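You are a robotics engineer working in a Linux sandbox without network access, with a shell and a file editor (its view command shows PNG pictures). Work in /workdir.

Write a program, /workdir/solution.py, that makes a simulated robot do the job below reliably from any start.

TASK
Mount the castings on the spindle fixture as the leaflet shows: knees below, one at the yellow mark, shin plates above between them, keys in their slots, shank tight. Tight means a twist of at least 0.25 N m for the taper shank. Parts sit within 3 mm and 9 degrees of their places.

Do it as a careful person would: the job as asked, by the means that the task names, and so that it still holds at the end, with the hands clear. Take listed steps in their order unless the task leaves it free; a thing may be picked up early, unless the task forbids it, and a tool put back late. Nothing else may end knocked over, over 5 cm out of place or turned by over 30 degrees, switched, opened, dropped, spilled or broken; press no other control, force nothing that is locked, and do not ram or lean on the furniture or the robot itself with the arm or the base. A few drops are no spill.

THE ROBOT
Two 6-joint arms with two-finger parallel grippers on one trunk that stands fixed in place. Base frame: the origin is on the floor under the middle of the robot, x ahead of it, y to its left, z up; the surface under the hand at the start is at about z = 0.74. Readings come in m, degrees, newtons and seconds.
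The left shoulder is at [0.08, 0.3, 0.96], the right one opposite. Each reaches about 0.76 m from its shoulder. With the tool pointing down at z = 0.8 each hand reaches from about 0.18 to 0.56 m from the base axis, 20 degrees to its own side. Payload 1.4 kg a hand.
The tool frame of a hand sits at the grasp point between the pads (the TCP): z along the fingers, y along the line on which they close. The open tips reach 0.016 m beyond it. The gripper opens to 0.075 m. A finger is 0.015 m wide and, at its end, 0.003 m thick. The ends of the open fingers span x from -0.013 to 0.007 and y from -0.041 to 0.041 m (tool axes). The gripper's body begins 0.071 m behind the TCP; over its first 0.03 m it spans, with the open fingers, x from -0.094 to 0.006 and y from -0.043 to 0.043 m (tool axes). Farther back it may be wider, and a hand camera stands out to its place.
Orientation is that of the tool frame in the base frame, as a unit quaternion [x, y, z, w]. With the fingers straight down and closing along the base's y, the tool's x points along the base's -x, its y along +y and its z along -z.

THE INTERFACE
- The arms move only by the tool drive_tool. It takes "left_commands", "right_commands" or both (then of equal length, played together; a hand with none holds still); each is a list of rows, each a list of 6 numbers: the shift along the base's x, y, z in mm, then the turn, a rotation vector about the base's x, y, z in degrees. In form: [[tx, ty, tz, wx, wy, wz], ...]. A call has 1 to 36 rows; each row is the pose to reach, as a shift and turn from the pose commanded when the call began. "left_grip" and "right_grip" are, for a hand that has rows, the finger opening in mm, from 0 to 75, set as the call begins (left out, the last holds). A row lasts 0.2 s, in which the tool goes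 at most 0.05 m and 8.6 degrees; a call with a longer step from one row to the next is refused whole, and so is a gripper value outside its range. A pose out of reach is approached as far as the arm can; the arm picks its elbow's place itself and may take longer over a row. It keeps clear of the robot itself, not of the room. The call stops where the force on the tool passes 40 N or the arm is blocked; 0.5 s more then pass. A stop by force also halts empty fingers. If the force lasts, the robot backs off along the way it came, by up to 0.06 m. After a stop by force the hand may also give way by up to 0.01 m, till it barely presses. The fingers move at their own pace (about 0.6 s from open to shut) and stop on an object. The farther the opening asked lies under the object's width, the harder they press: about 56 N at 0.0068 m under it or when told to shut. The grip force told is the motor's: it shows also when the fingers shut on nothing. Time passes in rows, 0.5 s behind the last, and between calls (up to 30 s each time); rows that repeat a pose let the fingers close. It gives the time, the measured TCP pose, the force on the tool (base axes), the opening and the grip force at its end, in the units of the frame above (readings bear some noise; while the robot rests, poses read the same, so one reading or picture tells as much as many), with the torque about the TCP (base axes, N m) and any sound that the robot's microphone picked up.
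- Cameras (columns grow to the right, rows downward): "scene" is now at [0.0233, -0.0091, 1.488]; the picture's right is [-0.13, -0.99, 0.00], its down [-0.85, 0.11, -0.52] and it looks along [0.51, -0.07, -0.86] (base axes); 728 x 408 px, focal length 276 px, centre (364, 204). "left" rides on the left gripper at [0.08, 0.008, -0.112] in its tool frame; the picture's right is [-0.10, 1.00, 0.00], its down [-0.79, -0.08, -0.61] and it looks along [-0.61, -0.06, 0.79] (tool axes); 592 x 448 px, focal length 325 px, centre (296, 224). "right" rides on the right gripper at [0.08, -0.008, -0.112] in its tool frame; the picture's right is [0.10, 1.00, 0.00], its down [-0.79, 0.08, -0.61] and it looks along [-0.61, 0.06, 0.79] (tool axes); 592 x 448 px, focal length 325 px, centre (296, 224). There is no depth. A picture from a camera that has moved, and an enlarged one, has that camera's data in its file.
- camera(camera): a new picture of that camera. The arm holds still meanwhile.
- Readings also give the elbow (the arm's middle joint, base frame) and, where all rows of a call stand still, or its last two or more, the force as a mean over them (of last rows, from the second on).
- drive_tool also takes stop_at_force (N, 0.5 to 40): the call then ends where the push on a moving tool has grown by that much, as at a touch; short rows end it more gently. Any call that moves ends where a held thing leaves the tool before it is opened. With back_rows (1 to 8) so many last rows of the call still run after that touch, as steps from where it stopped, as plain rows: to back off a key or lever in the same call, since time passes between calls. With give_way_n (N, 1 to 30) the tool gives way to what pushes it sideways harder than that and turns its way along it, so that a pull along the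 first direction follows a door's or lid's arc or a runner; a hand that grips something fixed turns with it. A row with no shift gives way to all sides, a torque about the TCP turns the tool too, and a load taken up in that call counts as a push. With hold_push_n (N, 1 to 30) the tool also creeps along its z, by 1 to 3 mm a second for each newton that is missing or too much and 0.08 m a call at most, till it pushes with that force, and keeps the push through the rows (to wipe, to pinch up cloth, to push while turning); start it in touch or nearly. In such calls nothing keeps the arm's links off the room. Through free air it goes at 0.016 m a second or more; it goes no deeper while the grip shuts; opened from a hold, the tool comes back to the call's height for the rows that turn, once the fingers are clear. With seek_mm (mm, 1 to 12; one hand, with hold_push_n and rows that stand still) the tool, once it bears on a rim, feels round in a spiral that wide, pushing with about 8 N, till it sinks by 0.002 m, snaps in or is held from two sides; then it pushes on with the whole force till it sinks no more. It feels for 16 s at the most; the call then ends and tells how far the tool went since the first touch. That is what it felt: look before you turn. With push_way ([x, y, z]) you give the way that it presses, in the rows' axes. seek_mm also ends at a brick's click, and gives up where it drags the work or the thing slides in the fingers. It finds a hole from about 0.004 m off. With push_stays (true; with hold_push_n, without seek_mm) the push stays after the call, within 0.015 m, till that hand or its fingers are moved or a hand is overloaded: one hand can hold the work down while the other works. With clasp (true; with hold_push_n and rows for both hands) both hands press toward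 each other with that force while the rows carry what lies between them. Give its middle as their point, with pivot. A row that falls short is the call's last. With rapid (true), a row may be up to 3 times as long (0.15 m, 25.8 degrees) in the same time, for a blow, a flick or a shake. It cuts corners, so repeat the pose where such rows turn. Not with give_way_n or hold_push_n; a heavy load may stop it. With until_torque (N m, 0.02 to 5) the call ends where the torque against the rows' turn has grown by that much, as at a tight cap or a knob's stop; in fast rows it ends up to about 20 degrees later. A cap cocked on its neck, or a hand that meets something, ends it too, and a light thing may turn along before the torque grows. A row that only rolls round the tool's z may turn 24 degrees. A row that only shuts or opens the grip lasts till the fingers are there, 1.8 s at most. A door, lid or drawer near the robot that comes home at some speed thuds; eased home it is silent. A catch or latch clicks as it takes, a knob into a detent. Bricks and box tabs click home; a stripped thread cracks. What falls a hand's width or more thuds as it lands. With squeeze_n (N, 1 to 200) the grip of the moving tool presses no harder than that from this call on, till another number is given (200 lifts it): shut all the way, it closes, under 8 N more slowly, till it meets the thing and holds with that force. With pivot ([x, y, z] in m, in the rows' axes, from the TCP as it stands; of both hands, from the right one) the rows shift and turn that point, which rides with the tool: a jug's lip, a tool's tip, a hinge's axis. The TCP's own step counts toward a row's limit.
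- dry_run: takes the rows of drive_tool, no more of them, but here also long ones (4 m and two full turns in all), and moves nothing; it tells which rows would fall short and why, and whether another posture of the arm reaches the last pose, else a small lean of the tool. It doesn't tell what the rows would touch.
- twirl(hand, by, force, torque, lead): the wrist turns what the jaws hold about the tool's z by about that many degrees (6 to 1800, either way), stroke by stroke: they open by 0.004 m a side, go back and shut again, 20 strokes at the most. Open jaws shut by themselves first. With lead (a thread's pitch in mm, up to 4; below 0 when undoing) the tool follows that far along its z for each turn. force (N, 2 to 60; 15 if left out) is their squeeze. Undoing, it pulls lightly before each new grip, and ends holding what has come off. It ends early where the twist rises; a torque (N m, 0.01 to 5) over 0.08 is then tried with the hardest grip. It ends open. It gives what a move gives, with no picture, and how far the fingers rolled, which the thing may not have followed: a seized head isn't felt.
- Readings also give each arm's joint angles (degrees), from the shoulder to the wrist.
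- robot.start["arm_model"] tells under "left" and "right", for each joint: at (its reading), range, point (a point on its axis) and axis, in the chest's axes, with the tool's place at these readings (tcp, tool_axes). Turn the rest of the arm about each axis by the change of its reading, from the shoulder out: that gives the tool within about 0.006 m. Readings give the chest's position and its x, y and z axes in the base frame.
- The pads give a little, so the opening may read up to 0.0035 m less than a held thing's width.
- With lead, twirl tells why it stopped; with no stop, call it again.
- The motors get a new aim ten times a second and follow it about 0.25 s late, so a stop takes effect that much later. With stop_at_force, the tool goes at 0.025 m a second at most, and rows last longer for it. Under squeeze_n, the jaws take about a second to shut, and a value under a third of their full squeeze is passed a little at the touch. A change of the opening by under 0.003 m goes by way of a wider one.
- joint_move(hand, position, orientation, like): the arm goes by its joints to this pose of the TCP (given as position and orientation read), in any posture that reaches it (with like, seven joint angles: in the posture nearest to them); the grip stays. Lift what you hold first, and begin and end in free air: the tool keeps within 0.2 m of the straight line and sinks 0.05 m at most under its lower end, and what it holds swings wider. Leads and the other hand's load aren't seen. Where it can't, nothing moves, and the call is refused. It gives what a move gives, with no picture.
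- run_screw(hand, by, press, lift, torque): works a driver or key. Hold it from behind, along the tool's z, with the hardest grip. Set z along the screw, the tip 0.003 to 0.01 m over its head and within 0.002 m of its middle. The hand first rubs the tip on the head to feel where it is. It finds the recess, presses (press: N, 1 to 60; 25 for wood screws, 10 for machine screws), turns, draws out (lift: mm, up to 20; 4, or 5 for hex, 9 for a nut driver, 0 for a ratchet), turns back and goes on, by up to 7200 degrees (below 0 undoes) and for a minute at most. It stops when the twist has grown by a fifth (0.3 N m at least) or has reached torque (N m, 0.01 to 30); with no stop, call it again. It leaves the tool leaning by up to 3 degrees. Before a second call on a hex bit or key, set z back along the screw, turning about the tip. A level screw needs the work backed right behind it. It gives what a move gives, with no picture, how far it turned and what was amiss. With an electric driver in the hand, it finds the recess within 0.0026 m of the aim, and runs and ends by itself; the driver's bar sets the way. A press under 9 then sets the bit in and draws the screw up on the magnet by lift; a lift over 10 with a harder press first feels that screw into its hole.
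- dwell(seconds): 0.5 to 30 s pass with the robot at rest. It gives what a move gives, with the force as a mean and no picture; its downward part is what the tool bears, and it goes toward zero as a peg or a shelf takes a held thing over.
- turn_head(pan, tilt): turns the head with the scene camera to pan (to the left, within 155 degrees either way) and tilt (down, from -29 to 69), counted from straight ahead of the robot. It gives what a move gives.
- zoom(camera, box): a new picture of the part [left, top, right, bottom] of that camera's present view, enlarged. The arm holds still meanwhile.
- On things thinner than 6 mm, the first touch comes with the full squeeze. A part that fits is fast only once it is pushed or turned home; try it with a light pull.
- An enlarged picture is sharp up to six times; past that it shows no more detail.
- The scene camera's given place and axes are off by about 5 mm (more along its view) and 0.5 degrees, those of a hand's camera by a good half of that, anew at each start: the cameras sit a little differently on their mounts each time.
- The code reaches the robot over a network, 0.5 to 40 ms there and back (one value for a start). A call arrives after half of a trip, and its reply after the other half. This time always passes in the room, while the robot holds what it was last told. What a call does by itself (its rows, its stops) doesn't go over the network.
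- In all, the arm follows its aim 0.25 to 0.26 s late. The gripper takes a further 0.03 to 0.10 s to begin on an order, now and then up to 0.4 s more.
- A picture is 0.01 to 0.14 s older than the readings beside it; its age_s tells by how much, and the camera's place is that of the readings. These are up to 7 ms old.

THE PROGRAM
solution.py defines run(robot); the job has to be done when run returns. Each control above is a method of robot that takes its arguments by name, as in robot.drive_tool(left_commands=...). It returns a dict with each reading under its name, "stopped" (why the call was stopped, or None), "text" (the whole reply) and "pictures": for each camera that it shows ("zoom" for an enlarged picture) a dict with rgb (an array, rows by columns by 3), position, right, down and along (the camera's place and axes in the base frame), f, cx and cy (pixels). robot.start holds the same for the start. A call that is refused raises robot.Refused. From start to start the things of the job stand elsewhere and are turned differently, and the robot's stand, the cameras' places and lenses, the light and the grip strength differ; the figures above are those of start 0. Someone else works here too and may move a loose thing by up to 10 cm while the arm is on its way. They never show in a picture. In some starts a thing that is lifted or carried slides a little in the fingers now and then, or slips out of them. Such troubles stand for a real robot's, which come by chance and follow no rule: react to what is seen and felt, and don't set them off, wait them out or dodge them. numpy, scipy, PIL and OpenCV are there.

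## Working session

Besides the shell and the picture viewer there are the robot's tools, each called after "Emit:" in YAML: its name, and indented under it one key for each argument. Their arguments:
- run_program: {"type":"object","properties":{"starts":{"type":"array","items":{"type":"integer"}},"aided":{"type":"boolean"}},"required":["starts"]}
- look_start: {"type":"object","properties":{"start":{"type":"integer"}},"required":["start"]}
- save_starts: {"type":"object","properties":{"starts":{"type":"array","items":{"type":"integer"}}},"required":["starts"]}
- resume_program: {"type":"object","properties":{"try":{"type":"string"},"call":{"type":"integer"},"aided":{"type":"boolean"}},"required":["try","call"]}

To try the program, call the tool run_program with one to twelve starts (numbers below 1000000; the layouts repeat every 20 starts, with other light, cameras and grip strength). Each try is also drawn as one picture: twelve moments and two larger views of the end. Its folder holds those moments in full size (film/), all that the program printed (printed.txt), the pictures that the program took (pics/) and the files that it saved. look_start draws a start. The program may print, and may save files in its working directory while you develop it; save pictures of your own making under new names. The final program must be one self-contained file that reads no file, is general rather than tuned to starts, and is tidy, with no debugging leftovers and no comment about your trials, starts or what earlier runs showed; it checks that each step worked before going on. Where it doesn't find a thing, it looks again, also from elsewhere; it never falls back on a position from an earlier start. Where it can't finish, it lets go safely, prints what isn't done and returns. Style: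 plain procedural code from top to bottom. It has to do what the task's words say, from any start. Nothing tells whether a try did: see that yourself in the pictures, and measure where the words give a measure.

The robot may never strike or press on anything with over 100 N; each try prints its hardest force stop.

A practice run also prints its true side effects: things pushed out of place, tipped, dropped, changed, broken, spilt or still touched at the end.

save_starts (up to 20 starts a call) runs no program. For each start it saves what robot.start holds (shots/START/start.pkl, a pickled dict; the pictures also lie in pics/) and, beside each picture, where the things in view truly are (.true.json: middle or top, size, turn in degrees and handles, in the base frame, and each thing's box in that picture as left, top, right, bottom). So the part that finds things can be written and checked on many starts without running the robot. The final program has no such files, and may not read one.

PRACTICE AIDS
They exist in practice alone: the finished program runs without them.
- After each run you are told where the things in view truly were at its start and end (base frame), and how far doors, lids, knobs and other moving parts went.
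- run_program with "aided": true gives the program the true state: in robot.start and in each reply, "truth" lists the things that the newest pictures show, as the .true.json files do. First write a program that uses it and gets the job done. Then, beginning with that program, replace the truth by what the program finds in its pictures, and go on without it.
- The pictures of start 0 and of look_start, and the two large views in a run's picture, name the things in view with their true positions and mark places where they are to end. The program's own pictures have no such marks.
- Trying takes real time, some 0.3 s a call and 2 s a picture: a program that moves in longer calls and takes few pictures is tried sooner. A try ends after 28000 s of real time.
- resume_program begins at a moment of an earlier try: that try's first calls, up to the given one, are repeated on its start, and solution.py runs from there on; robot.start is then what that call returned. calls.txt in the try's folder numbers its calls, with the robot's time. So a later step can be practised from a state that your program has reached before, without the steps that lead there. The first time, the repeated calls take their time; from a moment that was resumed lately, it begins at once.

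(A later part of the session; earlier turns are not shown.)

```bash
cd /workdir && cat src/80_act.py src/85_screw.py src/90_main.py
```

```text
# ---------------------------------------------------------------- picking and placing

def set_grip(robot, hand, opening, **options):
    drive(robot, hand, [ARMS[hand]["command"]], opening, **options)


def look(robot, hands, point, leaving_out=None):
    """Views of the point from the hands' cameras, set right on the parts around it."""
    views = [snap(robot, hand, point, 200) for hand in hands]
    for view, hand in zip(views, hands):
        near_stack = norm(point[:2] - PARTS[0]["T"][:2, 3]) < 90
        take_bearings(view, hand, [part for part in apart_from(leaving_out) if part.get("mounted") or not near_stack])
    return views


def close_on(robot, grip, T, back):
    """Brings the open fingers to T and shuts them. If they miss the part, they go back the way they came."""
    hand = grip["hand"]
    glide(robot, hand, [shifted(T, 35 * back), T], 10)
    settle(robot, hand, T, 1.5, 3)
    log("pick off", difference(tool(hand), T)[:3])
    if norm(difference(tool(hand), T)[:3]) < 5:
        set_grip(robot, hand, 0)
        log("width", ARMS[hand]["opening"], grip["width"], difference(tool(hand), T)[:3])
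        if -5 < ARMS[hand]["opening"] - grip["width"] < 3:
            return True
        set_grip(robot, hand, grip["opening"])
    glide(robot, hand, [shifted(T, 45 * back)], 10)
    return False


def way_out(hand, T):
    """Tool poses that lift the held part by 45 mm, sideways out from under whatever hangs over it."""
    arm = ARMS[hand]
    tree = obstacles(apart_from(arm["part"]))
    points = apply(T, np.r_[finger_points(arm["opening"]), BODY_POINTS, apply(arm["hold"], thinned(SHAPES[arm["part"]["kind"]]["skin"], 4))])

    def cost(via):
        path = np.r_[np.linspace(0 * via, via, 5)[1:], np.linspace(via, (*via[:2], 45), 8)[1:]]
        gaps = tree.query(points + path[:, None], distance_upper_bound=3)[0]
        return np.maximum(3 - gaps, 0).sum(1) @ norm(np.diff(path, axis=0, prepend=0)) + 5 * norm(via[:2])

    via = 22 * Z if cost(22 * Z) < 40 else min((grid(36, 9)[:, None] + np.outer((4, 11, 22), Z)).reshape(-1, 3), key=cost)
    if via[:2].any(): log("NOTE way out", via, cost(via), cost(22 * Z))
    return [shifted(T, via), shifted(T, (*via[:2], 45))]


def pick(robot, part, grip):
    """Grasps the part and lifts it, unless it is on the spindle already."""
    hand, arm = grip["hand"], ARMS[grip["hand"]]
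    grasp = inv(part["T"]) @ grip["T"] @ grip["G"]
    hover = shifted(part["T"] @ grasp, 45 * Z)
    if not travel(robot, hand, hover, grip["opening"]):
        return False
    trim(hand, hover, 0.5)
    if not (measure(look(robot, [hand], middle(part)), part, spread(4, 0.5, 0.5, 8), 8) and close_on(robot, grip, part["T"] @ grasp, Z)):
        part["lost"] = not on_spindle(part)
        return False
    T = part["T"] @ grasp
    arm.update(part=part, hold=inv(grip["G"]), width=arm["opening"])
    if not on_spindle(part):
        glide(robot, hand, way_out(hand, T), 8)
        log("lifted", part["kind"], difference(tool(hand), shifted(T, 45 * Z))[:3], arm["trim"] / RAD)
    return arm["part"] is part


def hand_over(robot, part, grip):
    """Passes the part to the other hand in the air."""
    taker, giver, T = grip["hand"], other(grip["hand"]), grip["T"] @ grip["G"]
    park(robot, taker)
    if not (travel(robot, giver, grip["T"] @ inv(ARMS[giver]["hold"])) and travel(robot, taker, T @ pose(-110 * Z), grip["opening"])):
        return False
    for distance in (50, 30):
        glide(robot, taker, [T @ pose(-distance * Z)], 12)
        settle(robot, taker, T @ pose(-distance * Z), 2.5, 1)
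        if not (ARMS[giver]["part"] and meet(robot, giver)):
            return False
        T = part["T"] @ grip["G"]
    if not close_on(robot, grip, T, -T[:3, 2]):
        return False
    release(robot, giver, -60 * tool(giver)[:3, 2])
    ARMS[taker].update(part=part, hold=inv(grip["G"]), width=ARMS[taker]["opening"])
    glide(robot, taker, [T @ pose(-40 * Z)], 12)
    return ARMS[taker]["part"] is part


def measure_hold(views, hand):
    """Measures how the part has shifted and swung between the fingers."""
    arm, T = ARMS[hand], tool(hand) @ pose(8 * Z)
    doubt = block_diag(T[:3, :3], T[:3, :3]) @ np.diag([3, 1, 3, 1.5 * RAD, 6 * RAD, 1.5 * RAD])
    swings = [T @ turn(Y, a) @ inv(T) for a in (12, -12, 24, -24, 36, -36, 50, -50)]
    seen = measure(views, arm["part"], doubt, 6, T[:3, 3], swings)
    arm["hold"] = inv(tool(hand)) @ arm["part"]["T"]
    return seen


def meet(robot, giver):
    """Both hands look at the part that one of them holds, and the other takes its bearings from it."""
    part = ARMS[giver]["part"]
    own, facing = (snap(robot, hand, middle(part), 150) for hand in (giver, other(giver)))
    measure_hold([own], giver)
    ARMS[other(giver)]["doubt"][REST, REST] += spread(2.5, 2.5, 0.5, 0.5) ** 2
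    take_bearings(facing, other(giver), [part])
    return measure_hold([own, facing], giver)


def spiral(T, centre, radius, degrees):
    """Poses that spiral out from T and back, while they twist to and fro about the centre."""
    return [about(centre, np.sin(a / 8) ** 0.7 * np.r_[radius * np.cos(a), radius * np.sin(a), 0, 0, 0, degrees * RAD * np.sin(a / 2)]) @ T
            for a in np.linspace(1, 8 * np.pi - 1e-6, 24)]


def seated(move, height=0):
    """The tool pose that holds the part so high above its seat."""
    support = move["site"]["support"]
    return shifted((support["T"] if support else np.eye(4)) @ move["seat"] @ inv(ARMS[move["placer"]]["hold"]), height * Z)


def off_seat(move):
    """How far the held part is from its seat."""
    hold = ARMS[move["placer"]]["hold"]
    return difference(tool(move["placer"]) @ hold, seated(move) @ hold)


def line_up(robot, move):
    """Measures how the part sits in the fingers, and where its site is. False if it can't go in as it is held."""
    hand, part, support = move["placer"], move["part"], move["site"]["support"]
    views = look(robot, HANDS if support else [hand], part["T"][:3, 3], part)
    if support and support is not PARTS[0]:
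        measure(views, support, PLAY[support["kind"]], centre=support["T"][:3, 3])
    seen = measure_hold(views, hand)
    log("off", off_seat(move) / (1, 1, 1, RAD, RAD, RAD), ARMS[hand]["trim"] / RAD)
    if norm(rotvec(ARMS[hand]["hold"] @ move["grips"][-1]["G"])) < 8 * RAD:
        return seen
    tools = np.array([seated(move, 2), seated(move, move["site"]["rims"][0] + 5)])
    gaps = clearances(hand, tools, finger_points(ARMS[hand]["width"] + 8), obstacles(apart_from(part)))
    log("NOTE swung", rotvec(ARMS[hand]["hold"] @ move["grips"][-1]["G"]) / RAD, np.min(gaps), inverse(hand, tools)[1].min())
    return seen and np.min(gaps) > 2 and inverse(hand, tools)[1].min() > -3


PLAY = dict(deck=spread(0.03, 0.03, 0.3, 1), bush=spread(0.7, 0.3, 0.3, 2), tray=spread(2, 0.3, 0.1, 1))


def work_in(robot, move):
    """Lowers the part into its site, in short steps past each rim. Where it bears, it is pressed lightly and worked about."""
    hand, arm, rims = move["placer"], ARMS[move["placer"]], move["site"]["rims"]
    stalls, stride, height = 0, 8, off_seat(move)[2]
    while arm["part"] and stalls < 3 and height > 1.8 + 0.6 * stalls:
        rim = max([0, *(rim for rim in rims if rim < height + 5)])
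        goal = max(min(rim - 4, height - 6), height - stride, -2.5)
        glide(robot, hand, [seated(move, goal)], 2 + (height - goal) / 8)
        log("down", goal, off_seat(move) / (1, 1, 1, RAD, RAD, RAD))
        stride = min(2 * stride, 26)
        if off_seat(move)[2] > max(goal + 3, 1.8):
            poses = spiral(seated(move, off_seat(move)[2] - 1), move["part"]["T"][:3, 3], 2.5 + stalls, 3 + 3 * stalls)
            glide(robot, hand, poses, 2 + stalls, press=2.5 + stalls / 2)
            log("eased", off_seat(move) / (1, 1, 1, RAD, RAD, RAD))
            stride = 7
        stalls = stalls + 1 if off_seat(move)[2] > height - 2.5 else 0
        height = min(height, off_seat(move)[2])
    return height < 3.2


def release(robot, hand, away=40 * Z):
    """Lets go where the hand is, and draws it away."""
    T = tool(hand)
    glide(robot, hand, [T], 4)
    ARMS[hand]["part"] = None
    glide(robot, hand, [T], 4, min(ARMS[hand]["width"] + 14, 75))
    glide(robot, hand, [shifted(T, away)], 10)


def insert(robot, move):
    """Lines the held part up with its site by sight, and lets it in."""
    hand, arm, depth = move["placer"], ARMS[move["placer"]], move["site"]["rims"][0]
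    for _ in range(4):
        if off_seat(move)[2] > depth - 4:
            glide(robot, hand, [seated(move, depth + 10)], 8)
            settle(robot, hand, seated(move, depth + 10), 2.5, 1)
        if not (arm["part"] and line_up(robot, move)):
            return False
        if off_seat(move)[2] > depth - 4 and depth:
            glide(robot, hand, [seated(move, depth + 3)], 4)
            settle(robot, hand, seated(move, depth + 3), 1.2, 2)
            log("settled", off_seat(move) / (1, 1, 1, RAD, RAD, RAD))
        if work_in(robot, move):
            return True
    return False


def sits(robot, move, wanted):
    """Looks where the part has come to rest, and tells whether that is where it is wanted."""
    part, support = move["part"], move["site"]["support"]
    left_at, part["T"] = part["T"] @ inv(wanted), wanted
    how = dict(part=part, doubt=spread(1, 1.5, 1.5, 4), reach=5, guesses=[left_at])
    if not (measure(look(robot, HANDS if support else [move["placer"]], middle(part), part), **how)
            or measure(close_views(robot, middle(part), 200), **how)):
        part["lost"] = "dropped"
        return False
    part["lost"] = False
    off = difference(part["T"], wanted)
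    log("PLACED", part["kind"], off[:3], off[3:] / RAD)
    if norm(off[:3]) > 2.5 or norm(off[3:5] if len(symmetries(part["kind"])) > 3 else off[3:]) > 7 * RAD:
        return False
    if support is PARTS[0]:
        part["T"] = changed(wanted, off * (0, 0, 0, 0, 0, 1))
    return True


def place(robot, move):
    """Brings the held part to its site and lets go of it there. If it doesn't go in at all, the hand keeps it."""
    hand, part, site, arm = move["placer"], move["part"], move["site"], ARMS[move["placer"]]
    move["seat"] = inv(site["support"]["T"]) @ move["end"] if site["support"] else move["end"]
    if not (on_spindle(part) and site["support"] is PARTS[0]):
        if not travel(robot, hand, seated(move, site["rise"])):
            return False
        trim(hand, seated(move, site["rise"]), 0.7)
    if not insert(robot, move) and arm["part"]:
        if not site["support"]:
            work_in(robot, move)
        elif off_seat(move)[2] > site["rims"][0] - 4:
            glide(robot, hand, [shifted(tool(hand), 25 * Z)], 8)
            return False
    if arm["part"] and part["kind"] == "shank" and site["support"]:
        start_thread(robot, hand)
    release(robot, hand)
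    return sits(robot, move, seated(move) @ arm["hold"])


def watch_site(robot, move, tools):
    """Sends the free hand to watch the site, clear of these poses of the other one."""
    hand, site, grip = move["placer"], move["site"], move["grips"][-1]
    end = move["end"] @ grip["G"]
    room = [arm_points(hand, shifted(T, up * Z), 75) for T in (*tools, end) for up in (0, 60, site["rise"] + 20)]
    points = apply(move["end"], grid(10, 10) + (site["rims"][0] + 3) * Z)
    around = things(apart_from(move["part"])) + gripper_things(shifted(end, (site["rims"][0] + 5) * Z), grip["width"])
    own_side = unit(move["end"][:3, 3] - (end @ ARMS[hand]["mount"])[:3, 3])
    watch(robot, other(hand), np.r_[points, points + 15 * Z], around, [*room, arm_points(hand, tool(hand), 75)], [own_side])


def put_aside(robot, hand, upright):
    """Sets the held part down where there is room: upright at a stop, or else on the table as it is held."""
    arm, part = ARMS[hand], ARMS[hand]["part"]
    tree, grip = obstacles(apart_from(part)), dict(G=inv(arm["hold"]), width=arm["width"])
    turns = [(turn(Z, a) @ turn(Y, lean) @ arm["hold"])[:3, :3] for a in range(-90, 91, 30) for lean in (180, 160, 140)]
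    sites = stops(part, tree) if upright else [on_table(resting(part["kind"], R, spot, [])) for spot in free_places(part, tree) for R in turns]
    ends = [(site, site["T"] @ S) for site in sites for S in symmetries(part["kind"])[:None if upright else 1]]
    tools = np.array([T @ grip["G"] for _, T in ends]).reshape(-1, 4, 4)
    costs = stroke_costs(hand, tools, np.full(len(tools), opening_for(arm["width"])), 45, tree)
    log("NOTE aside", upright, costs.min(initial=99))
    if np.isfinite(costs).any():
        site, end = ends[costs.argmin()]
        move = dict(part=part, placer=hand, site=site, end=end, grips=[grip])
        watch_site(robot, move, [])
        place(robot, move)


def carry_out(robot, move):
    """One move: a part is picked, passed from hand to hand if need be, and placed while the free hand watches."""
    part, (first, *later) = move["part"], move["grips"]
    if later:
        park(robot, other(first["hand"]))
    else:
        watch_site(robot, move, [first["T"] @ first["G"]])
    done = pick(robot, part, first) and all(hand_over(robot, part, grip) for grip in later)
    if done and later:
        watch_site(robot, move, [])
    done = done and place(robot, move)
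    for hand, upright in itertools.product(HANDS, (True, False)):
        if ARMS[hand]["part"]:
            put_aside(robot, hand, upright)
    return done
# ---------------------------------------------------------------- screwing the shank down

SHANK_SEAT, TIGHT = 176, 0.5


def longest_stroke(shank, hands, choice):
    """The hand and the grasp, with their turns about the shank, that turn it farthest clockwise at one go."""
    tree, best = obstacles(apart_from(shank)), (None, None, [])
    turns = np.array([turn(Z, -a) for a in range(0, 720, 5)])
    for hand, G in itertools.product(hands, choice):
        good = stroke_costs(hand, pose(shank["T"][:3, 3]) @ turns @ G, np.full(len(turns), 62), 0, tree) < 2
        for ok, indices in itertools.groupby(range(len(turns)), good.__getitem__):
            stroke = turns[list(indices)]
            if ok and len(stroke) > len(best[2]):
                best = hand, G, stroke
    return best


def start_thread(robot, hand):
    """Turns the shank that has just been set on back, and then forward into its thread."""
    arm = ARMS[hand]
    _, G, turns = longest_stroke(arm["part"], [hand], [inv(arm["hold"])])
    tools = pose(apply(PARTS[0]["T"], (arm["part"]["T"][2, 3] - TABLE) * Z)) @ turns @ G
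    glide(robot, hand, tools[nearest(tools, tool(hand))::-1], 8, press=2)
    glide(robot, hand, tools, 8, press=2)


def twist(robot, hand, tools, pace, press):
    """One stroke on the shank. True if it withstood the tightening torque.

    The hand then lets go while it still twists forward, so that it can't spring back and loosen the shank."""
    settle(robot, hand, tools[0], 2.5, 2)
    set_grip(robot, hand, 0)
    log("grip", ARMS[hand]["opening"], difference(tool(hand), tools[0]) / (1, 1, 1, RAD, RAD, RAD))
    glide(robot, hand, tools, pace, press=press, until_torque=TIGHT)
    withstood = "torque" in ARMS[hand]["stopped"] and ARMS[hand]["opening"] > 30
    log("stroke", ARMS[hand]["opening"], difference(tool(hand), tools[-1]) / (1, 1, 1, RAD, RAD, RAD), robot.last[hand + "_moment"], robot.last[hand + "_contact_force"])
    if withstood:
        glide(robot, hand, [about(PARTS[0]["T"][:3, 3], np.r_[0, 0, 0, 0, 0, -6 * RAD]) @ tool(hand)], 0.3)
        log("NOTE wound", robot.last[hand + "_moment"])
    set_grip(robot, hand, 68)
    return withstood


def tighten(robot):
    """Screws the shank down stroke by stroke, watched by the other hand, until it is at its seat and twice withstands the torque."""
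    shank, firm = STACK[-1], 0
    hand, G, turns = longest_stroke(shank, HANDS, [G for G in grasps("shank")[0] if G[2, 2] < -0.3])
    log("NOTE stroke", hand, len(turns), np.arccos(-G[2, 2]) / RAD, G[2, 0])
    tools, heights = pose(shank["T"][:3, 3]) @ turns @ G, [shank["T"][2, 3] - TABLE]
    room = [arm_points(hand, shifted(T, up * Z), 75) for T in tools[::4] for up in (0, 60)]
    watch(robot, other(hand), apply(shank["T"], grid(15, 15) + 8 * Z), things(apart_from(shank)), room)
    travel(robot, hand, shifted(tools[len(tools) // 2], 45 * Z), 68)
    while firm < 2 and len(heights) < 40:
        glide(robot, hand, tools[nearest(tools, tool(hand))::-1], 8)
        withstood = twist(robot, hand, tools[:8] if firm else tools, 0.5 if firm else 8, 3 * (heights[-1] > heights[0] - 1))
        measure(look(robot, [other(hand)], middle(shank), shank), shank, spread(0.3, 1.5, 1, 0.01))
        heights.append(shank["T"][2, 3] - TABLE)
        log("height", heights[-1])
        shank["T"] = pose(apply(PARTS[0]["T"], heights[-1] * Z))
        tools = shank["T"] @ turns @ G
        firm = firm + 1 if withstood and heights[-1] < SHANK_SEAT + 2.5 else 0
    glide(robot, hand, [shifted(tool(hand), 45 * Z)], 10)
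    return firm == 2
# ---------------------------------------------------------------- the job

ORDER = ["deck", *["bush"] * 3, *["knee"] * 3, "spacer", "deck", *["bush"] * 3, *["shin"] * 3, "collar", "flange", "shank"]
SPINDLE_TOP, HEXAGON_TOP = 192.2, 160


def next_site():
    """Where the next part of the leaflet goes. The far pockets of a deck are filled first."""
    step, fixture = len(STACK), PARTS[0]
    kind, upper = ORDER[step], step > ORDER.index("spacer")
    if kind == "bush":
        deck = [part for part in STACK if part["kind"] == "deck"][-1]
        sites = [site_on(deck, turn(Z, a) @ turn(Z, 180, (POCKET_RADIUS, 0, 3.8)), [13.7], 35) for a in (0, 120, 240)]
        free = [site for site in sites if all(norm(site["T"][:3, 3] - part["T"][:3, 3]) > 10 for part in STACK)]
        return max(free, key=lambda site: site["T"][0, 3])
    if kind in CASTINGS:
        bush = STACK[step - 3]
        outward = bush["T"][:3, 0] @ (bush["T"][:3, 3] - fixture["T"][:3, 3]) > 0
        return site_on(bush, turn(Z, 180 * outward, (0, 0, 11.2)), [22.8, 6], 45)
    z = dict(deck=118 if upper else 28, spacer=53, collar=143, flange=165, shank=184.8)[kind]
    return site_on(fixture, turn(Z, 0 if upper else 60, z * Z), [SPINDLE_TOP - z, HEXAGON_TOP - z], SPINDLE_TOP + 20 - z)


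def mount_next(robot):
    """Brings the next part to its site, by way of stops if need be. Whatever is in doubt is looked for again."""
    kind, dead_ends = ORDER[len(STACK)], 0
    stale = COUNT[kind] > 2 and kind != ORDER[len(STACK) - 1]
    SHUNNED.clear()
    for _ in range(14):
        checkpoint(robot)
        lost = {part.get("lost") for part in PARTS}
        if stale or any(lost):
            find_missing(robot, survey(robot, doubted=kind if "dropped" in lost or len(SHUNNED) > 1 or dead_ends else None))
        site = next_site()
        move = best_move(kind, site)
        stale = move is None
        if move is None:
            log("NOTE no move", kind)
            dead_ends += 1
            for part in PARTS:
                part["lost"] = part["kind"] == kind and not part.get("mounted")
        else:
            log("MOVE", len(STACK), kind, ">".join(g["hand"][0] for g in move["grips"]), "goal" if move["site"] is site else "stop", move["cost"], move["grips"][0]["width"], middle(move["part"]), "tilt", np.arccos(-(move["end"] @ move["grips"][-1]["G"])[2, 2]) / RAD)
            if not carry_out(robot, move):
                log("NOTE failed")
                SHUNNED.extend((grip["hand"], grip["G"]) for grip in move["grips"])
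            elif move["site"] is site:
                move["part"]["mounted"] = True
                STACK.append(move["part"])
                return True
        if dead_ends > 2 or any(ARMS[hand]["part"] for hand in HANDS):
            break
    return False


def prepare(robot):
    for hand in HANDS:
        start_arm(robot, hand)
    view = find_fixture(robot)
    if view:
        survey(robot, view)
        for hand in HANDS:
            calibrate(robot, hand)
        find_missing(robot, view)
    return view is not None


def run(robot):
    cv2.setNumThreads(1)
    if not prepare(robot):
        print("Nothing is done: the fixture wasn't found.")
        return
    while len(STACK) < len(ORDER) and mount_next(robot):
        pass
    if len(STACK) < len(ORDER):
        print("Not mounted:", ", ".join(ORDER[len(STACK):]))
    elif not tighten(robot):
        print("Not done: the shank isn't tight.")
    for hand in HANDS:
        if ARMS[hand]["part"]:
            put_aside(robot, hand, False)
        park(robot, hand)
```

```bash
cd /workdir && cat src/50_vision.py src/55_find.py
```

```text
# ---------------------------------------------------------------- matching shapes to pictures

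def project(view, points):
    c = apply(inv(view["T"]), points)
    return view["centre"] + view["f"] * c[..., :2] / np.maximum(c[..., 2:], 1)


def inside(view, pixels, margin=3):
    return ((pixels > margin) & (pixels < np.array(view["rgb"].shape[1::-1]) - 1 - margin)).all(-1)


def hidden(eye, points, things):
    """Which points lie behind one of the things, each a shape and its pose."""
    out = np.zeros(len(points), bool)
    for shape, T in things:
        e = apply(inv(T), eye)
        rays, to_middle = (points - eye) @ T[:3, :3], shape["middle"] - e
        reach = norm(rays)
        ahead = np.clip(rays @ to_middle / reach, 0, reach)
        near = np.flatnonzero(~out & (norm(rays * (ahead / reach)[:, None] - to_middle) < shape["radius"]))
        if len(near):
            faces = shape["faces"] - e
            cones = np.linalg.inv(faces[(faces[:, 0] * shape["normal"]).sum(1) < -0.01]).astype("f4")
            rays = (rays * (1 - 0.7 / reach)[:, None])[near].astype("f4")
            a, b, c = (rays @ cones[:, :, k].T for k in range(3))
            out[near] = ((np.minimum(np.minimum(a, b), c) > 1e-4) & (a + b + c > 1)).any(1)
    return out


def outline(view, things, others=(), most=700):
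    """Points and directions of those edges of the things that show in the view."""
    eye, points, ways = view["T"][:3, 3], [], []
    for shape, T in things:
        rays = apply(inv(T), eye) - shape["points"]
        one, other = np.einsum("ij,ij->i", rays, shape["one"]) > 0, np.einsum("ij,ij->i", rays, shape["other"]) > 0
        shows = (one != other) | (shape["sharp"] & one)
        points.append(apply(T, shape["points"][shows]))
        ways.append(shape["way"][shows] @ T[:3, :3].T)
    points, ways = np.concatenate(points), np.concatenate(ways)
    keep = np.flatnonzero(inside(view, project(view, points)) & (abs((unit(points - eye) * ways).sum(1)) < 0.97))
    keep = np.random.default_rng(0).permutation(keep)[:most * 2]
    keep = keep[~hidden(eye, points[keep], [*things, *others])][:most]
    return points[keep], ways[keep]


def across(view, points, ways):
    """Pixels of edge points, and the unit normals of their edges in the picture."""
    pixels = project(view, points)
    return pixels, unit(project(view, points + 0.1 * ways) - pixels)[..., ::-1] * (1, -1)


def reduced(view, level):
    """The view at half its size for each level, with its gradients."""
    if level not in view["levels"]:
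        rgb = np.sqrt(view["rgb"].astype("f4") + 10) * 21
        for _ in range(level):
            rgb = cv2.pyrDown(rgb)
        rgb = cv2.GaussianBlur(rgb, (0, 0), 0.5 if level else 0.9)
        gx, gy = cv2.Scharr(rgb, -1, 1, 0) / 32, cv2.Scharr(rgb, -1, 0, 1) / 32
        best = (gx ** 2 + gy ** 2).argmax(2)[..., None]
        slope = np.concatenate([np.take_along_axis(g, best, 2) for g in (gx, gy)], 2)
        view["levels"][level] = dict(rgb=rgb, slope=slope, f=view["f"] / 2 ** level, centre=view["centre"] / 2 ** level)
    view["levels"][level].update(T=view["T"], hands=view["hands"])
    return view["levels"][level]


def level_for(view, point, mm_a_pixel):
    return int(np.clip(np.round(np.log2(mm_a_pixel * view["f"] / norm(point - view["T"][:3, 3]))), 0, 3))


def edge_offsets(view, pixels, normals, span):
    """How far along each normal the picture has edges, and how clear these are."""
    steps = np.arange(-span - 3, span + 4)
    at = (pixels[:, None] + normals[:, None] * steps[:, None]).astype("f4")
    tangent = (normals[:, None, ::-1] * (1.5, -1.5)).astype("f4")
    g = sum(cv2.remap(view["slope"], at + k * tangent, None, cv2.INTER_LINEAR) for k in (-1, 0, 1)) / 3
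    m = abs((g * normals[:, None]).sum(2))
    left, mid, right = m[:, 2:-4], m[:, 3:-3], m[:, 4:-2]
    rise = np.maximum(mid - np.minimum(m[:, :-6], m[:, 6:]) - 0.3, 0)
    peak = (mid > left) & (mid >= right) & (mid > 0.92 * norm(g[:, 3:-3]))
    offsets = steps[3:-3] + peak * 0.5 * (right - left) / np.maximum(2 * mid - left - right, 1e-6)
    return offsets, peak * rise / (rise + 0.8)


def moved(D, things):
    return [(shape, D @ T) for shape, T in things]


def about(centre, change):
    """The motion that shifts the centre by change[:3] and turns about it by change[3:]."""
    R = rot(change[3:])
    return pose(centre + change[:3] - R @ centre, R)


def spread(side, up, lean, twist):
    return np.diag([side, side, up, lean * RAD, lean * RAD, twist * RAD])


def align(views, things, doubt, others=(), centre=None, scales=(0.8, 0.35, 0.15), first=np.zeros(6)):
    """Moves the things as one, within the doubt, until their edges lie on those of the views.

    Gives the motion, the share of the edges that were found, and how firmly they fix the motion.
    Outlines may look a little swollen or shrunk: that is a seventh unknown beside the motion."""
    centre = apply(things[-1][1], things[-1][0]["middle"]) if centre is None else centre
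    doubt = block_diag(doubt, 0.25)
    amount, share, firm = np.r_[first, 0], 0.0, np.zeros((7, 7))
    for scale in scales:
        change, found = doubt[:6] @ amount, []
        for full in views:
            view = reduced(full, level_for(full, centre, scale))
            points, ways = outline(view, moved(about(centre, change), things), [*others, *view["hands"]])
            if len(points) > 8:
                pixels, normals = across(view, points, ways)
                pull = np.stack([((project(view, points + 0.01 * e) - pixels) * normals).sum(1) * 100 for e in (X, Y, Z)], 1)
                trust = 1 / (0.3 ** 2 + (0.12 * norm(pull)) ** 2) / max(len(points) / 40, 4)
                arms = points - centre - change[:3]
                found.append((np.c_[pull, np.cross(arms, pull), (arms * pull).sum(1) / norm(points.std(0))], trust,
                              *edge_offsets(view, pixels, normals, 5)))
        if not found:
            break
        J, trust, offsets, clear = map(np.concatenate, zip(*found))
        A, first = J @ doubt, amount
        for width in (2.5, 2.0, 1.6, 1.3, 1.0, 1.0, 0.8, 0.8, 0.8):
            votes = clear * np.exp(-0.5 * ((offsets - (A @ (amount - first))[:, None]) / width) ** 2)
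            total = votes.sum(1) + 1e-9
            weight = trust * total / (total + 0.15)
            aim = (votes * offsets).sum(1) / total + A @ first
            amount = np.linalg.solve((A.T * weight) @ A + np.eye(len(amount)), A.T @ (weight * aim))
        share = (clear * np.exp(-0.5 * ((offsets - (A @ (amount - first))[:, None]) / 1.3) ** 2)).max(1).mean()
        firm = (J.T * weight) @ J
    return about(centre, doubt[:6] @ amount), share, (firm - np.outer(firm[6], firm[6]) / (firm[6, 6] + 16))[:6, :6]


def edge_maps(view):
    """For eight directions, how near each pixel is to an edge of that direction."""
    if "maps" not in view:
        gx, gy = view["slope"][..., 0], view["slope"][..., 1]
        size = np.hypot(gx, gy)
        rise = np.maximum(size - 0.7 * cv2.morphologyEx(size, cv2.MORPH_OPEN, np.ones((5, 5))) - 0.3, 0)
        clear = (cv2.Canny((gx * 20).astype("i2"), (gy * 20).astype("i2"), 12, 24, L2gradient=True) > 0) * rise / (rise + 1.2)
        angle = np.arctan2(gy, gx) * 8 / np.pi
        maps = []
        for k in range(8):
            ridge = (clear * (abs((angle - k + 4) % 8 - 4) < 0.95)).astype("f4")
            rings = [cv2.dilate(ridge, cv2.getStructuringElement(cv2.MORPH_ELLIPSE, (n, n))) for n in (3, 5)]
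            maps.append(0.2 * ridge + 0.4 * rings[0] + 0.4 * rings[1])
        view["maps"] = np.pad(maps, ((0, 0), (1, 1), (1, 1)))
    return view["maps"]


def edge_scores(view, points, ways, shifts):
    """The share of the edge points that the view shows, for each of the shifts in space."""
    maps = edge_maps(view)
    pixels, normals = across(view, points, ways)
    k = np.round(np.arctan2(normals[:, 1], normals[:, 0]) * 8 / np.pi).astype(int) % 8
    p, s = apply(inv(view["T"]), points).astype("f4"), (shifts @ view["T"][:3, :3]).astype("f4")
    depth = np.maximum(p[:, 2] + s[:, 2:], 1) / np.float32(view["f"])
    u, v = (np.clip((p[:, i] + s[:, i:i + 1]) / depth + np.float32(view["centre"][i] + 1.5), 0, maps.shape[2 - i] - 1).astype("i4")
            for i in (0, 1))
    return maps[k, v, u].mean(1)


def grid(reach, step, axes=(X, Y)):
    k = np.arange(-int(reach / step), int(reach / step) + 1) * step
    shifts = np.stack(np.meshgrid(k, k), -1).reshape(-1, 2)
    return shifts[norm(shifts) <= reach] @ np.array(axes)


def search(view, things, reach, others=(), level=False):
    """The shift, across the view or level, that best lays the things on the view's edges, and its score."""
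    points, ways = outline(view, things, others, 120 if level else 400)
    if len(points) < 12:
        return np.eye(4), 0.0
    ray = points.mean(0) - view["T"][:3, 3]
    right = unit(np.cross(view["T"][:3, 1], ray))
    shifts = grid(reach, 1.5 * norm(ray) / view["f"], (X, Y) if level else (right, np.cross(unit(ray), right)))
    scores = edge_scores(view, points, ways, shifts)
    best = np.argmax(scores * (1 - 0.12 * (norm(shifts) / reach) ** 2))
    return pose(shifts[best]), scores[best]
# ---------------------------------------------------------------- finding the parts on the table

def on_level(view, pixels, z):
    """Where the rays through the pixels come down to the height z."""
    rays = np.c_[(pixels - view["centre"]) / view["f"], np.ones(len(pixels))] @ view["T"][:3, :3].T
    return view["T"][:3, 3] + rays * (z - view["T"][2, 3]) / rays[:, 2:]


def stitched(tiles):
    """Two rows of three enlargements as one view, with their exposures evened out."""
    def join(a, b):
        return np.concatenate([a, b * np.median(a[-2:].sum(0) / (b[:2].sum(0) + 0.1), 0)])
    rows = [functools.reduce(join, [tile["rgb"].astype("f4").swapaxes(0, 1) for tile in tiles[k:k + 3]]).swapaxes(0, 1) for k in (0, 3)]
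    return dict(tiles[0], rgb=join(*rows), levels={})


def covered(view, parts, grow):
    """The pixels that the parts account for: all of a small part, the edges and labels of one that may bear others."""
    mask = np.zeros(view["rgb"].shape[:2], "u1")
    for shape, T in things(parts) + view["hands"]:
        if "labels" in shape:
            mask[tuple(project(view, outline(view, [(shape, T)], (), 3000)[0]).round().astype(int).T[::-1])] = 1
        for face in project(view, apply(T, shape.get("labels", shape["faces"]))).round().astype("i4"):
            cv2.fillConvexPoly(mask, face, 1)
    return cv2.dilate(mask, np.ones((grow, grow))) > 0


def morphed(mask, operation, size):
    return cv2.morphologyEx(mask.astype("u1"), operation, np.ones((size, size))) > 0


def colours(view):
    """Where the view is yellow, red and blue, and where it has edges."""
    red, green, blue = cv2.split(view["rgb"] / np.median(view["rgb"][::8, ::8], (0, 1)))
    return np.minimum(red, green) > 1.15 * blue, red > 1.25 * green, blue > 1.12 * red, norm(view["slope"]) > 6


def hull(mask):
    return cv2.fillConvexPoly(np.zeros(mask.shape, "u1"), cv2.convexHull(np.argwhere(mask)[:, ::-1]), 1) > 0


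def regions(view):
    """The free table top in an overview, and the bulky white or yellow things that stand at its back."""
    labels = cv2.connectedComponents((~morphed(norm(view["slope"]) > 2.5, cv2.MORPH_CLOSE, 7)).astype("u1"), connectivity=4)[1]
    central = labels[tuple(project(view, grid(100, 4) * (1, 4, 0) + (460, 0, TABLE)).astype(int).T[::-1])]
    bare = np.isin(labels, central[central > 0])
    white = morphed(view["rgb"][..., 1] > 1.13 * np.median(view["rgb"][bare, 1]), cv2.MORPH_CLOSE, 7).astype("u1")
    white[0] = 1
    cv2.drawContours(white, cv2.findContours(white, cv2.RETR_EXTERNAL, cv2.CHAIN_APPROX_SIMPLE)[0], -1, 1, -1)
    yellow = morphed(morphed(colours(view)[0], cv2.MORPH_OPEN, 3), cv2.MORPH_CLOSE, 51)
    foreign = np.zeros(bare.shape, bool)
    for mask, size in ((white, 31), (yellow, 5)):
        labels = cv2.connectedComponents(morphed(mask, cv2.MORPH_OPEN, size).astype("u1"))[1]
        for k in set(labels[:40].ravel()) - {0}:
            foreign |= hull(labels == k)
    return dict(table=morphed(hull(bare), cv2.MORPH_ERODE, 5) & ~morphed(foreign, cv2.MORPH_DILATE, 11), foreign=foreign)


def patches(full, kind, known):
    """Patches of the kind's colour, or else of edges, that neither the known parts nor the foreign things account for."""
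    view = reduced(full, 1)
    mask = colours(view)[dict(fixture=0, tray=1, deck=2).get(kind, 3)] & full.get("table", True) & ~covered(view, known, 5)
    mask = morphed(mask, cv2.MORPH_CLOSE, 9)
    labels = cv2.connectedComponents(mask.astype("u1"))[1]
    labels *= morphed(mask, cv2.MORPH_OPEN, 3)
    return [np.argwhere(labels == k)[:, ::-1] for k in np.flatnonzero(np.bincount(labels.ravel()) > 25)[1:]]


def spots(full, kind, known):
    """Places where a part of this kind may be, those with the broadest patches first."""
    shape, found = SHAPES[kind], []
    for pixels in patches(full, kind, known):
        points = on_level(reduced(full, 1), pixels, TABLE + (MARK if kind == "fixture" else shape["middle"])[2])
        while len(points) > 25:
            centre = points[points[:, 0].argmin()]
            for _ in range(4):
                near = norm(points - centre) < (shape["radius"] + 8 if kind in ("tray", "deck") else 30)
                centre = points[near].mean(0)
            if near.sum() > (300 if kind in ("tray", "deck") else 30):
                found.append((near.sum() * np.linalg.eigvalsh(np.cov(points[near].T))[1], centre))
            points = points[~near]
    return [centre for _, centre in sorted(found, key=lambda spot: -spot[0])]


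def resting(kind, R, spot, known):
    """The pose of a part that is turned by R and rests with its middle over the spot."""
    ground = TABLE
    for part in known:
        half, top = dict(fixture=((85, 85), 10), tray=((80, 128), 8)).get(part["kind"], ((0, 0), 0))
        if (abs(apply(inv(part["T"]), spot)[:2]) < half).all():
            ground = TABLE + top
    shape = SHAPES[kind]
    return pose((*(spot - R @ shape["middle"])[:2], ground - (shape["corners"] @ R[2]).min()), R)


def attitudes(kind, fallen):
    """The ways in which a part may be turned: upright, or else lying in any other way."""
    step = dict(fixture=8, tray=5, deck=6).get(kind, 15)
    if not fallen:
        return [rot(Z * a * RAD) for a in range(0, 360 // len(symmetries(kind)), step)]
    if kind in ("knee", "shin"):
        ups = [(lean, way) for lean in range(40, 181, 20) for way in np.linspace(0, 360, int(18 * np.sin(lean * RAD)) + 2)[1:]]
    else:
        ups = dict(bush=[(90, 0), (90, 90), (180, 0)], deck=[(180, 0)], shank=[(90, 0), (180, 0)]).get(kind, [(90, 0)])
    return [rot(Z * a * RAD) @ rot(Y * lean * RAD) @ rot(Z * way * RAD) for lean, way in ups for a in range(0, 360, step)]


def likeness(full, part, share, known):
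    """The share of a part's edges that were found, more or less as its shade and its place speak for it."""
    view = reduced(full, 1)
    points = outline(view, things([part]), (), 200)[0]
    free = ~hidden(view["T"][:3, 3], points, things(known) + view["hands"])
    if free.sum() < 15 or any(norm(middle(part) - middle(other)) < 18 for other in known if other["kind"] != "tray"):
        return 0.0
    u, v = project(view, 0.75 * points[free] + 0.25 * points[free].mean(0)).round().astype(int).T
    shade = np.percentile(view["rgb"][v, u, 1], 70) / np.median(view["rgb"][::8, ::8, 1])
    in_cup = part["kind"] in CASTINGS and part["T"][2, 2] > 0.99 and any(
        norm(apply(tray["T"], CUPS) - part["T"][:3, 3]).min() < 4 for tray in known if tray["kind"] == "tray")
    return share * min(1, 0.4 + 1.2 * free.mean()) + 0.12 * in_cup - 0.25 * (part["kind"] == "bush" and shade < 1.1)


def matches(views, kind, places, known, turns):
    """Parts of this kind as they fit the views near the places, the best first."""
    shape, others = SHAPES[kind], things(known)
    large, fits = shape["radius"] > 60, []
    for view in views:
        coarse = reduced(view, level_for(view, places[0], 2.6 if large else 1.3))
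        coarse = dict(coarse, maps=np.where(np.pad(covered(coarse, known, 3), 1), np.float32(0.3), edge_maps(coarse)))
        trials = []
        for spot in places:
            here = []
            for R in turns:
                T = pose(spot - R @ MARK, R) if kind == "fixture" else resting(kind, R, spot, known)
                D, score = search(coarse, [(shape, T)], 40 if len(turns) < 100 else 28, level=True)
                here.append((score, D @ T))
            trials += sorted(here, key=lambda trial: -trial[0])[:2 + len(turns) // 50]
        for share, T in sorted(trials, key=lambda trial: -trial[0])[:30]:
            T = resting(kind, T[:3, :3], apply(T, shape["middle"]), [] if large else known)
            doubt = spread(5, 1, 0.2, 10) if T[2, 2] > 0.99 and len(views) == 1 else spread(5, 5, 12, 12)
            for used, scales in (([view], (2.6 if large else 1.3, 1.3)), (views, (2.6, 1.3)[len(views) == 1:] + (0.7, 0.7))):
                D, share, _ = align(used, [(shape, T)], doubt, others, scales=scales)
                T = D @ T
            fits.append(dict(kind=kind, T=T))
            fits[-1]["score"] = max(likeness(each, fits[-1], share, known) for each in views)
    return sorted(fits, key=lambda part: -part["score"])


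def find(view, kind, count, known):
    """Up to so many more upright parts of this kind in the overview."""
    found = []
    for enough in dict(tray=(0.4, 0.3), knee=(0.6, 0.6)).get(kind, (0.6, 0.48)):
        places = spots(view, kind, known + found)[:30] if len(found) < count else []
        for part in matches([view], kind, places, known + found, attitudes(kind, False)) if places else ():
            if len(found) < count and part["score"] > enough and all(
                    norm(middle(part) - middle(other)) > 0.8 * SHAPES[kind]["radius"] for other in found):
                found.append(part)
    return found


def clutter(full):
    """Points on the near sides of the foreign things."""
    columns = np.flatnonzero(full["foreign"].any(0))[::3]
    rows = len(full["foreign"]) - full["foreign"][::-1, columns].argmax(0)
    feet = on_level(reduced(full, 1), np.c_[columns, rows], TABLE)
    return np.concatenate([feet + (0.15 * z, 0, z) for z in range(0, 200, 6)])
```

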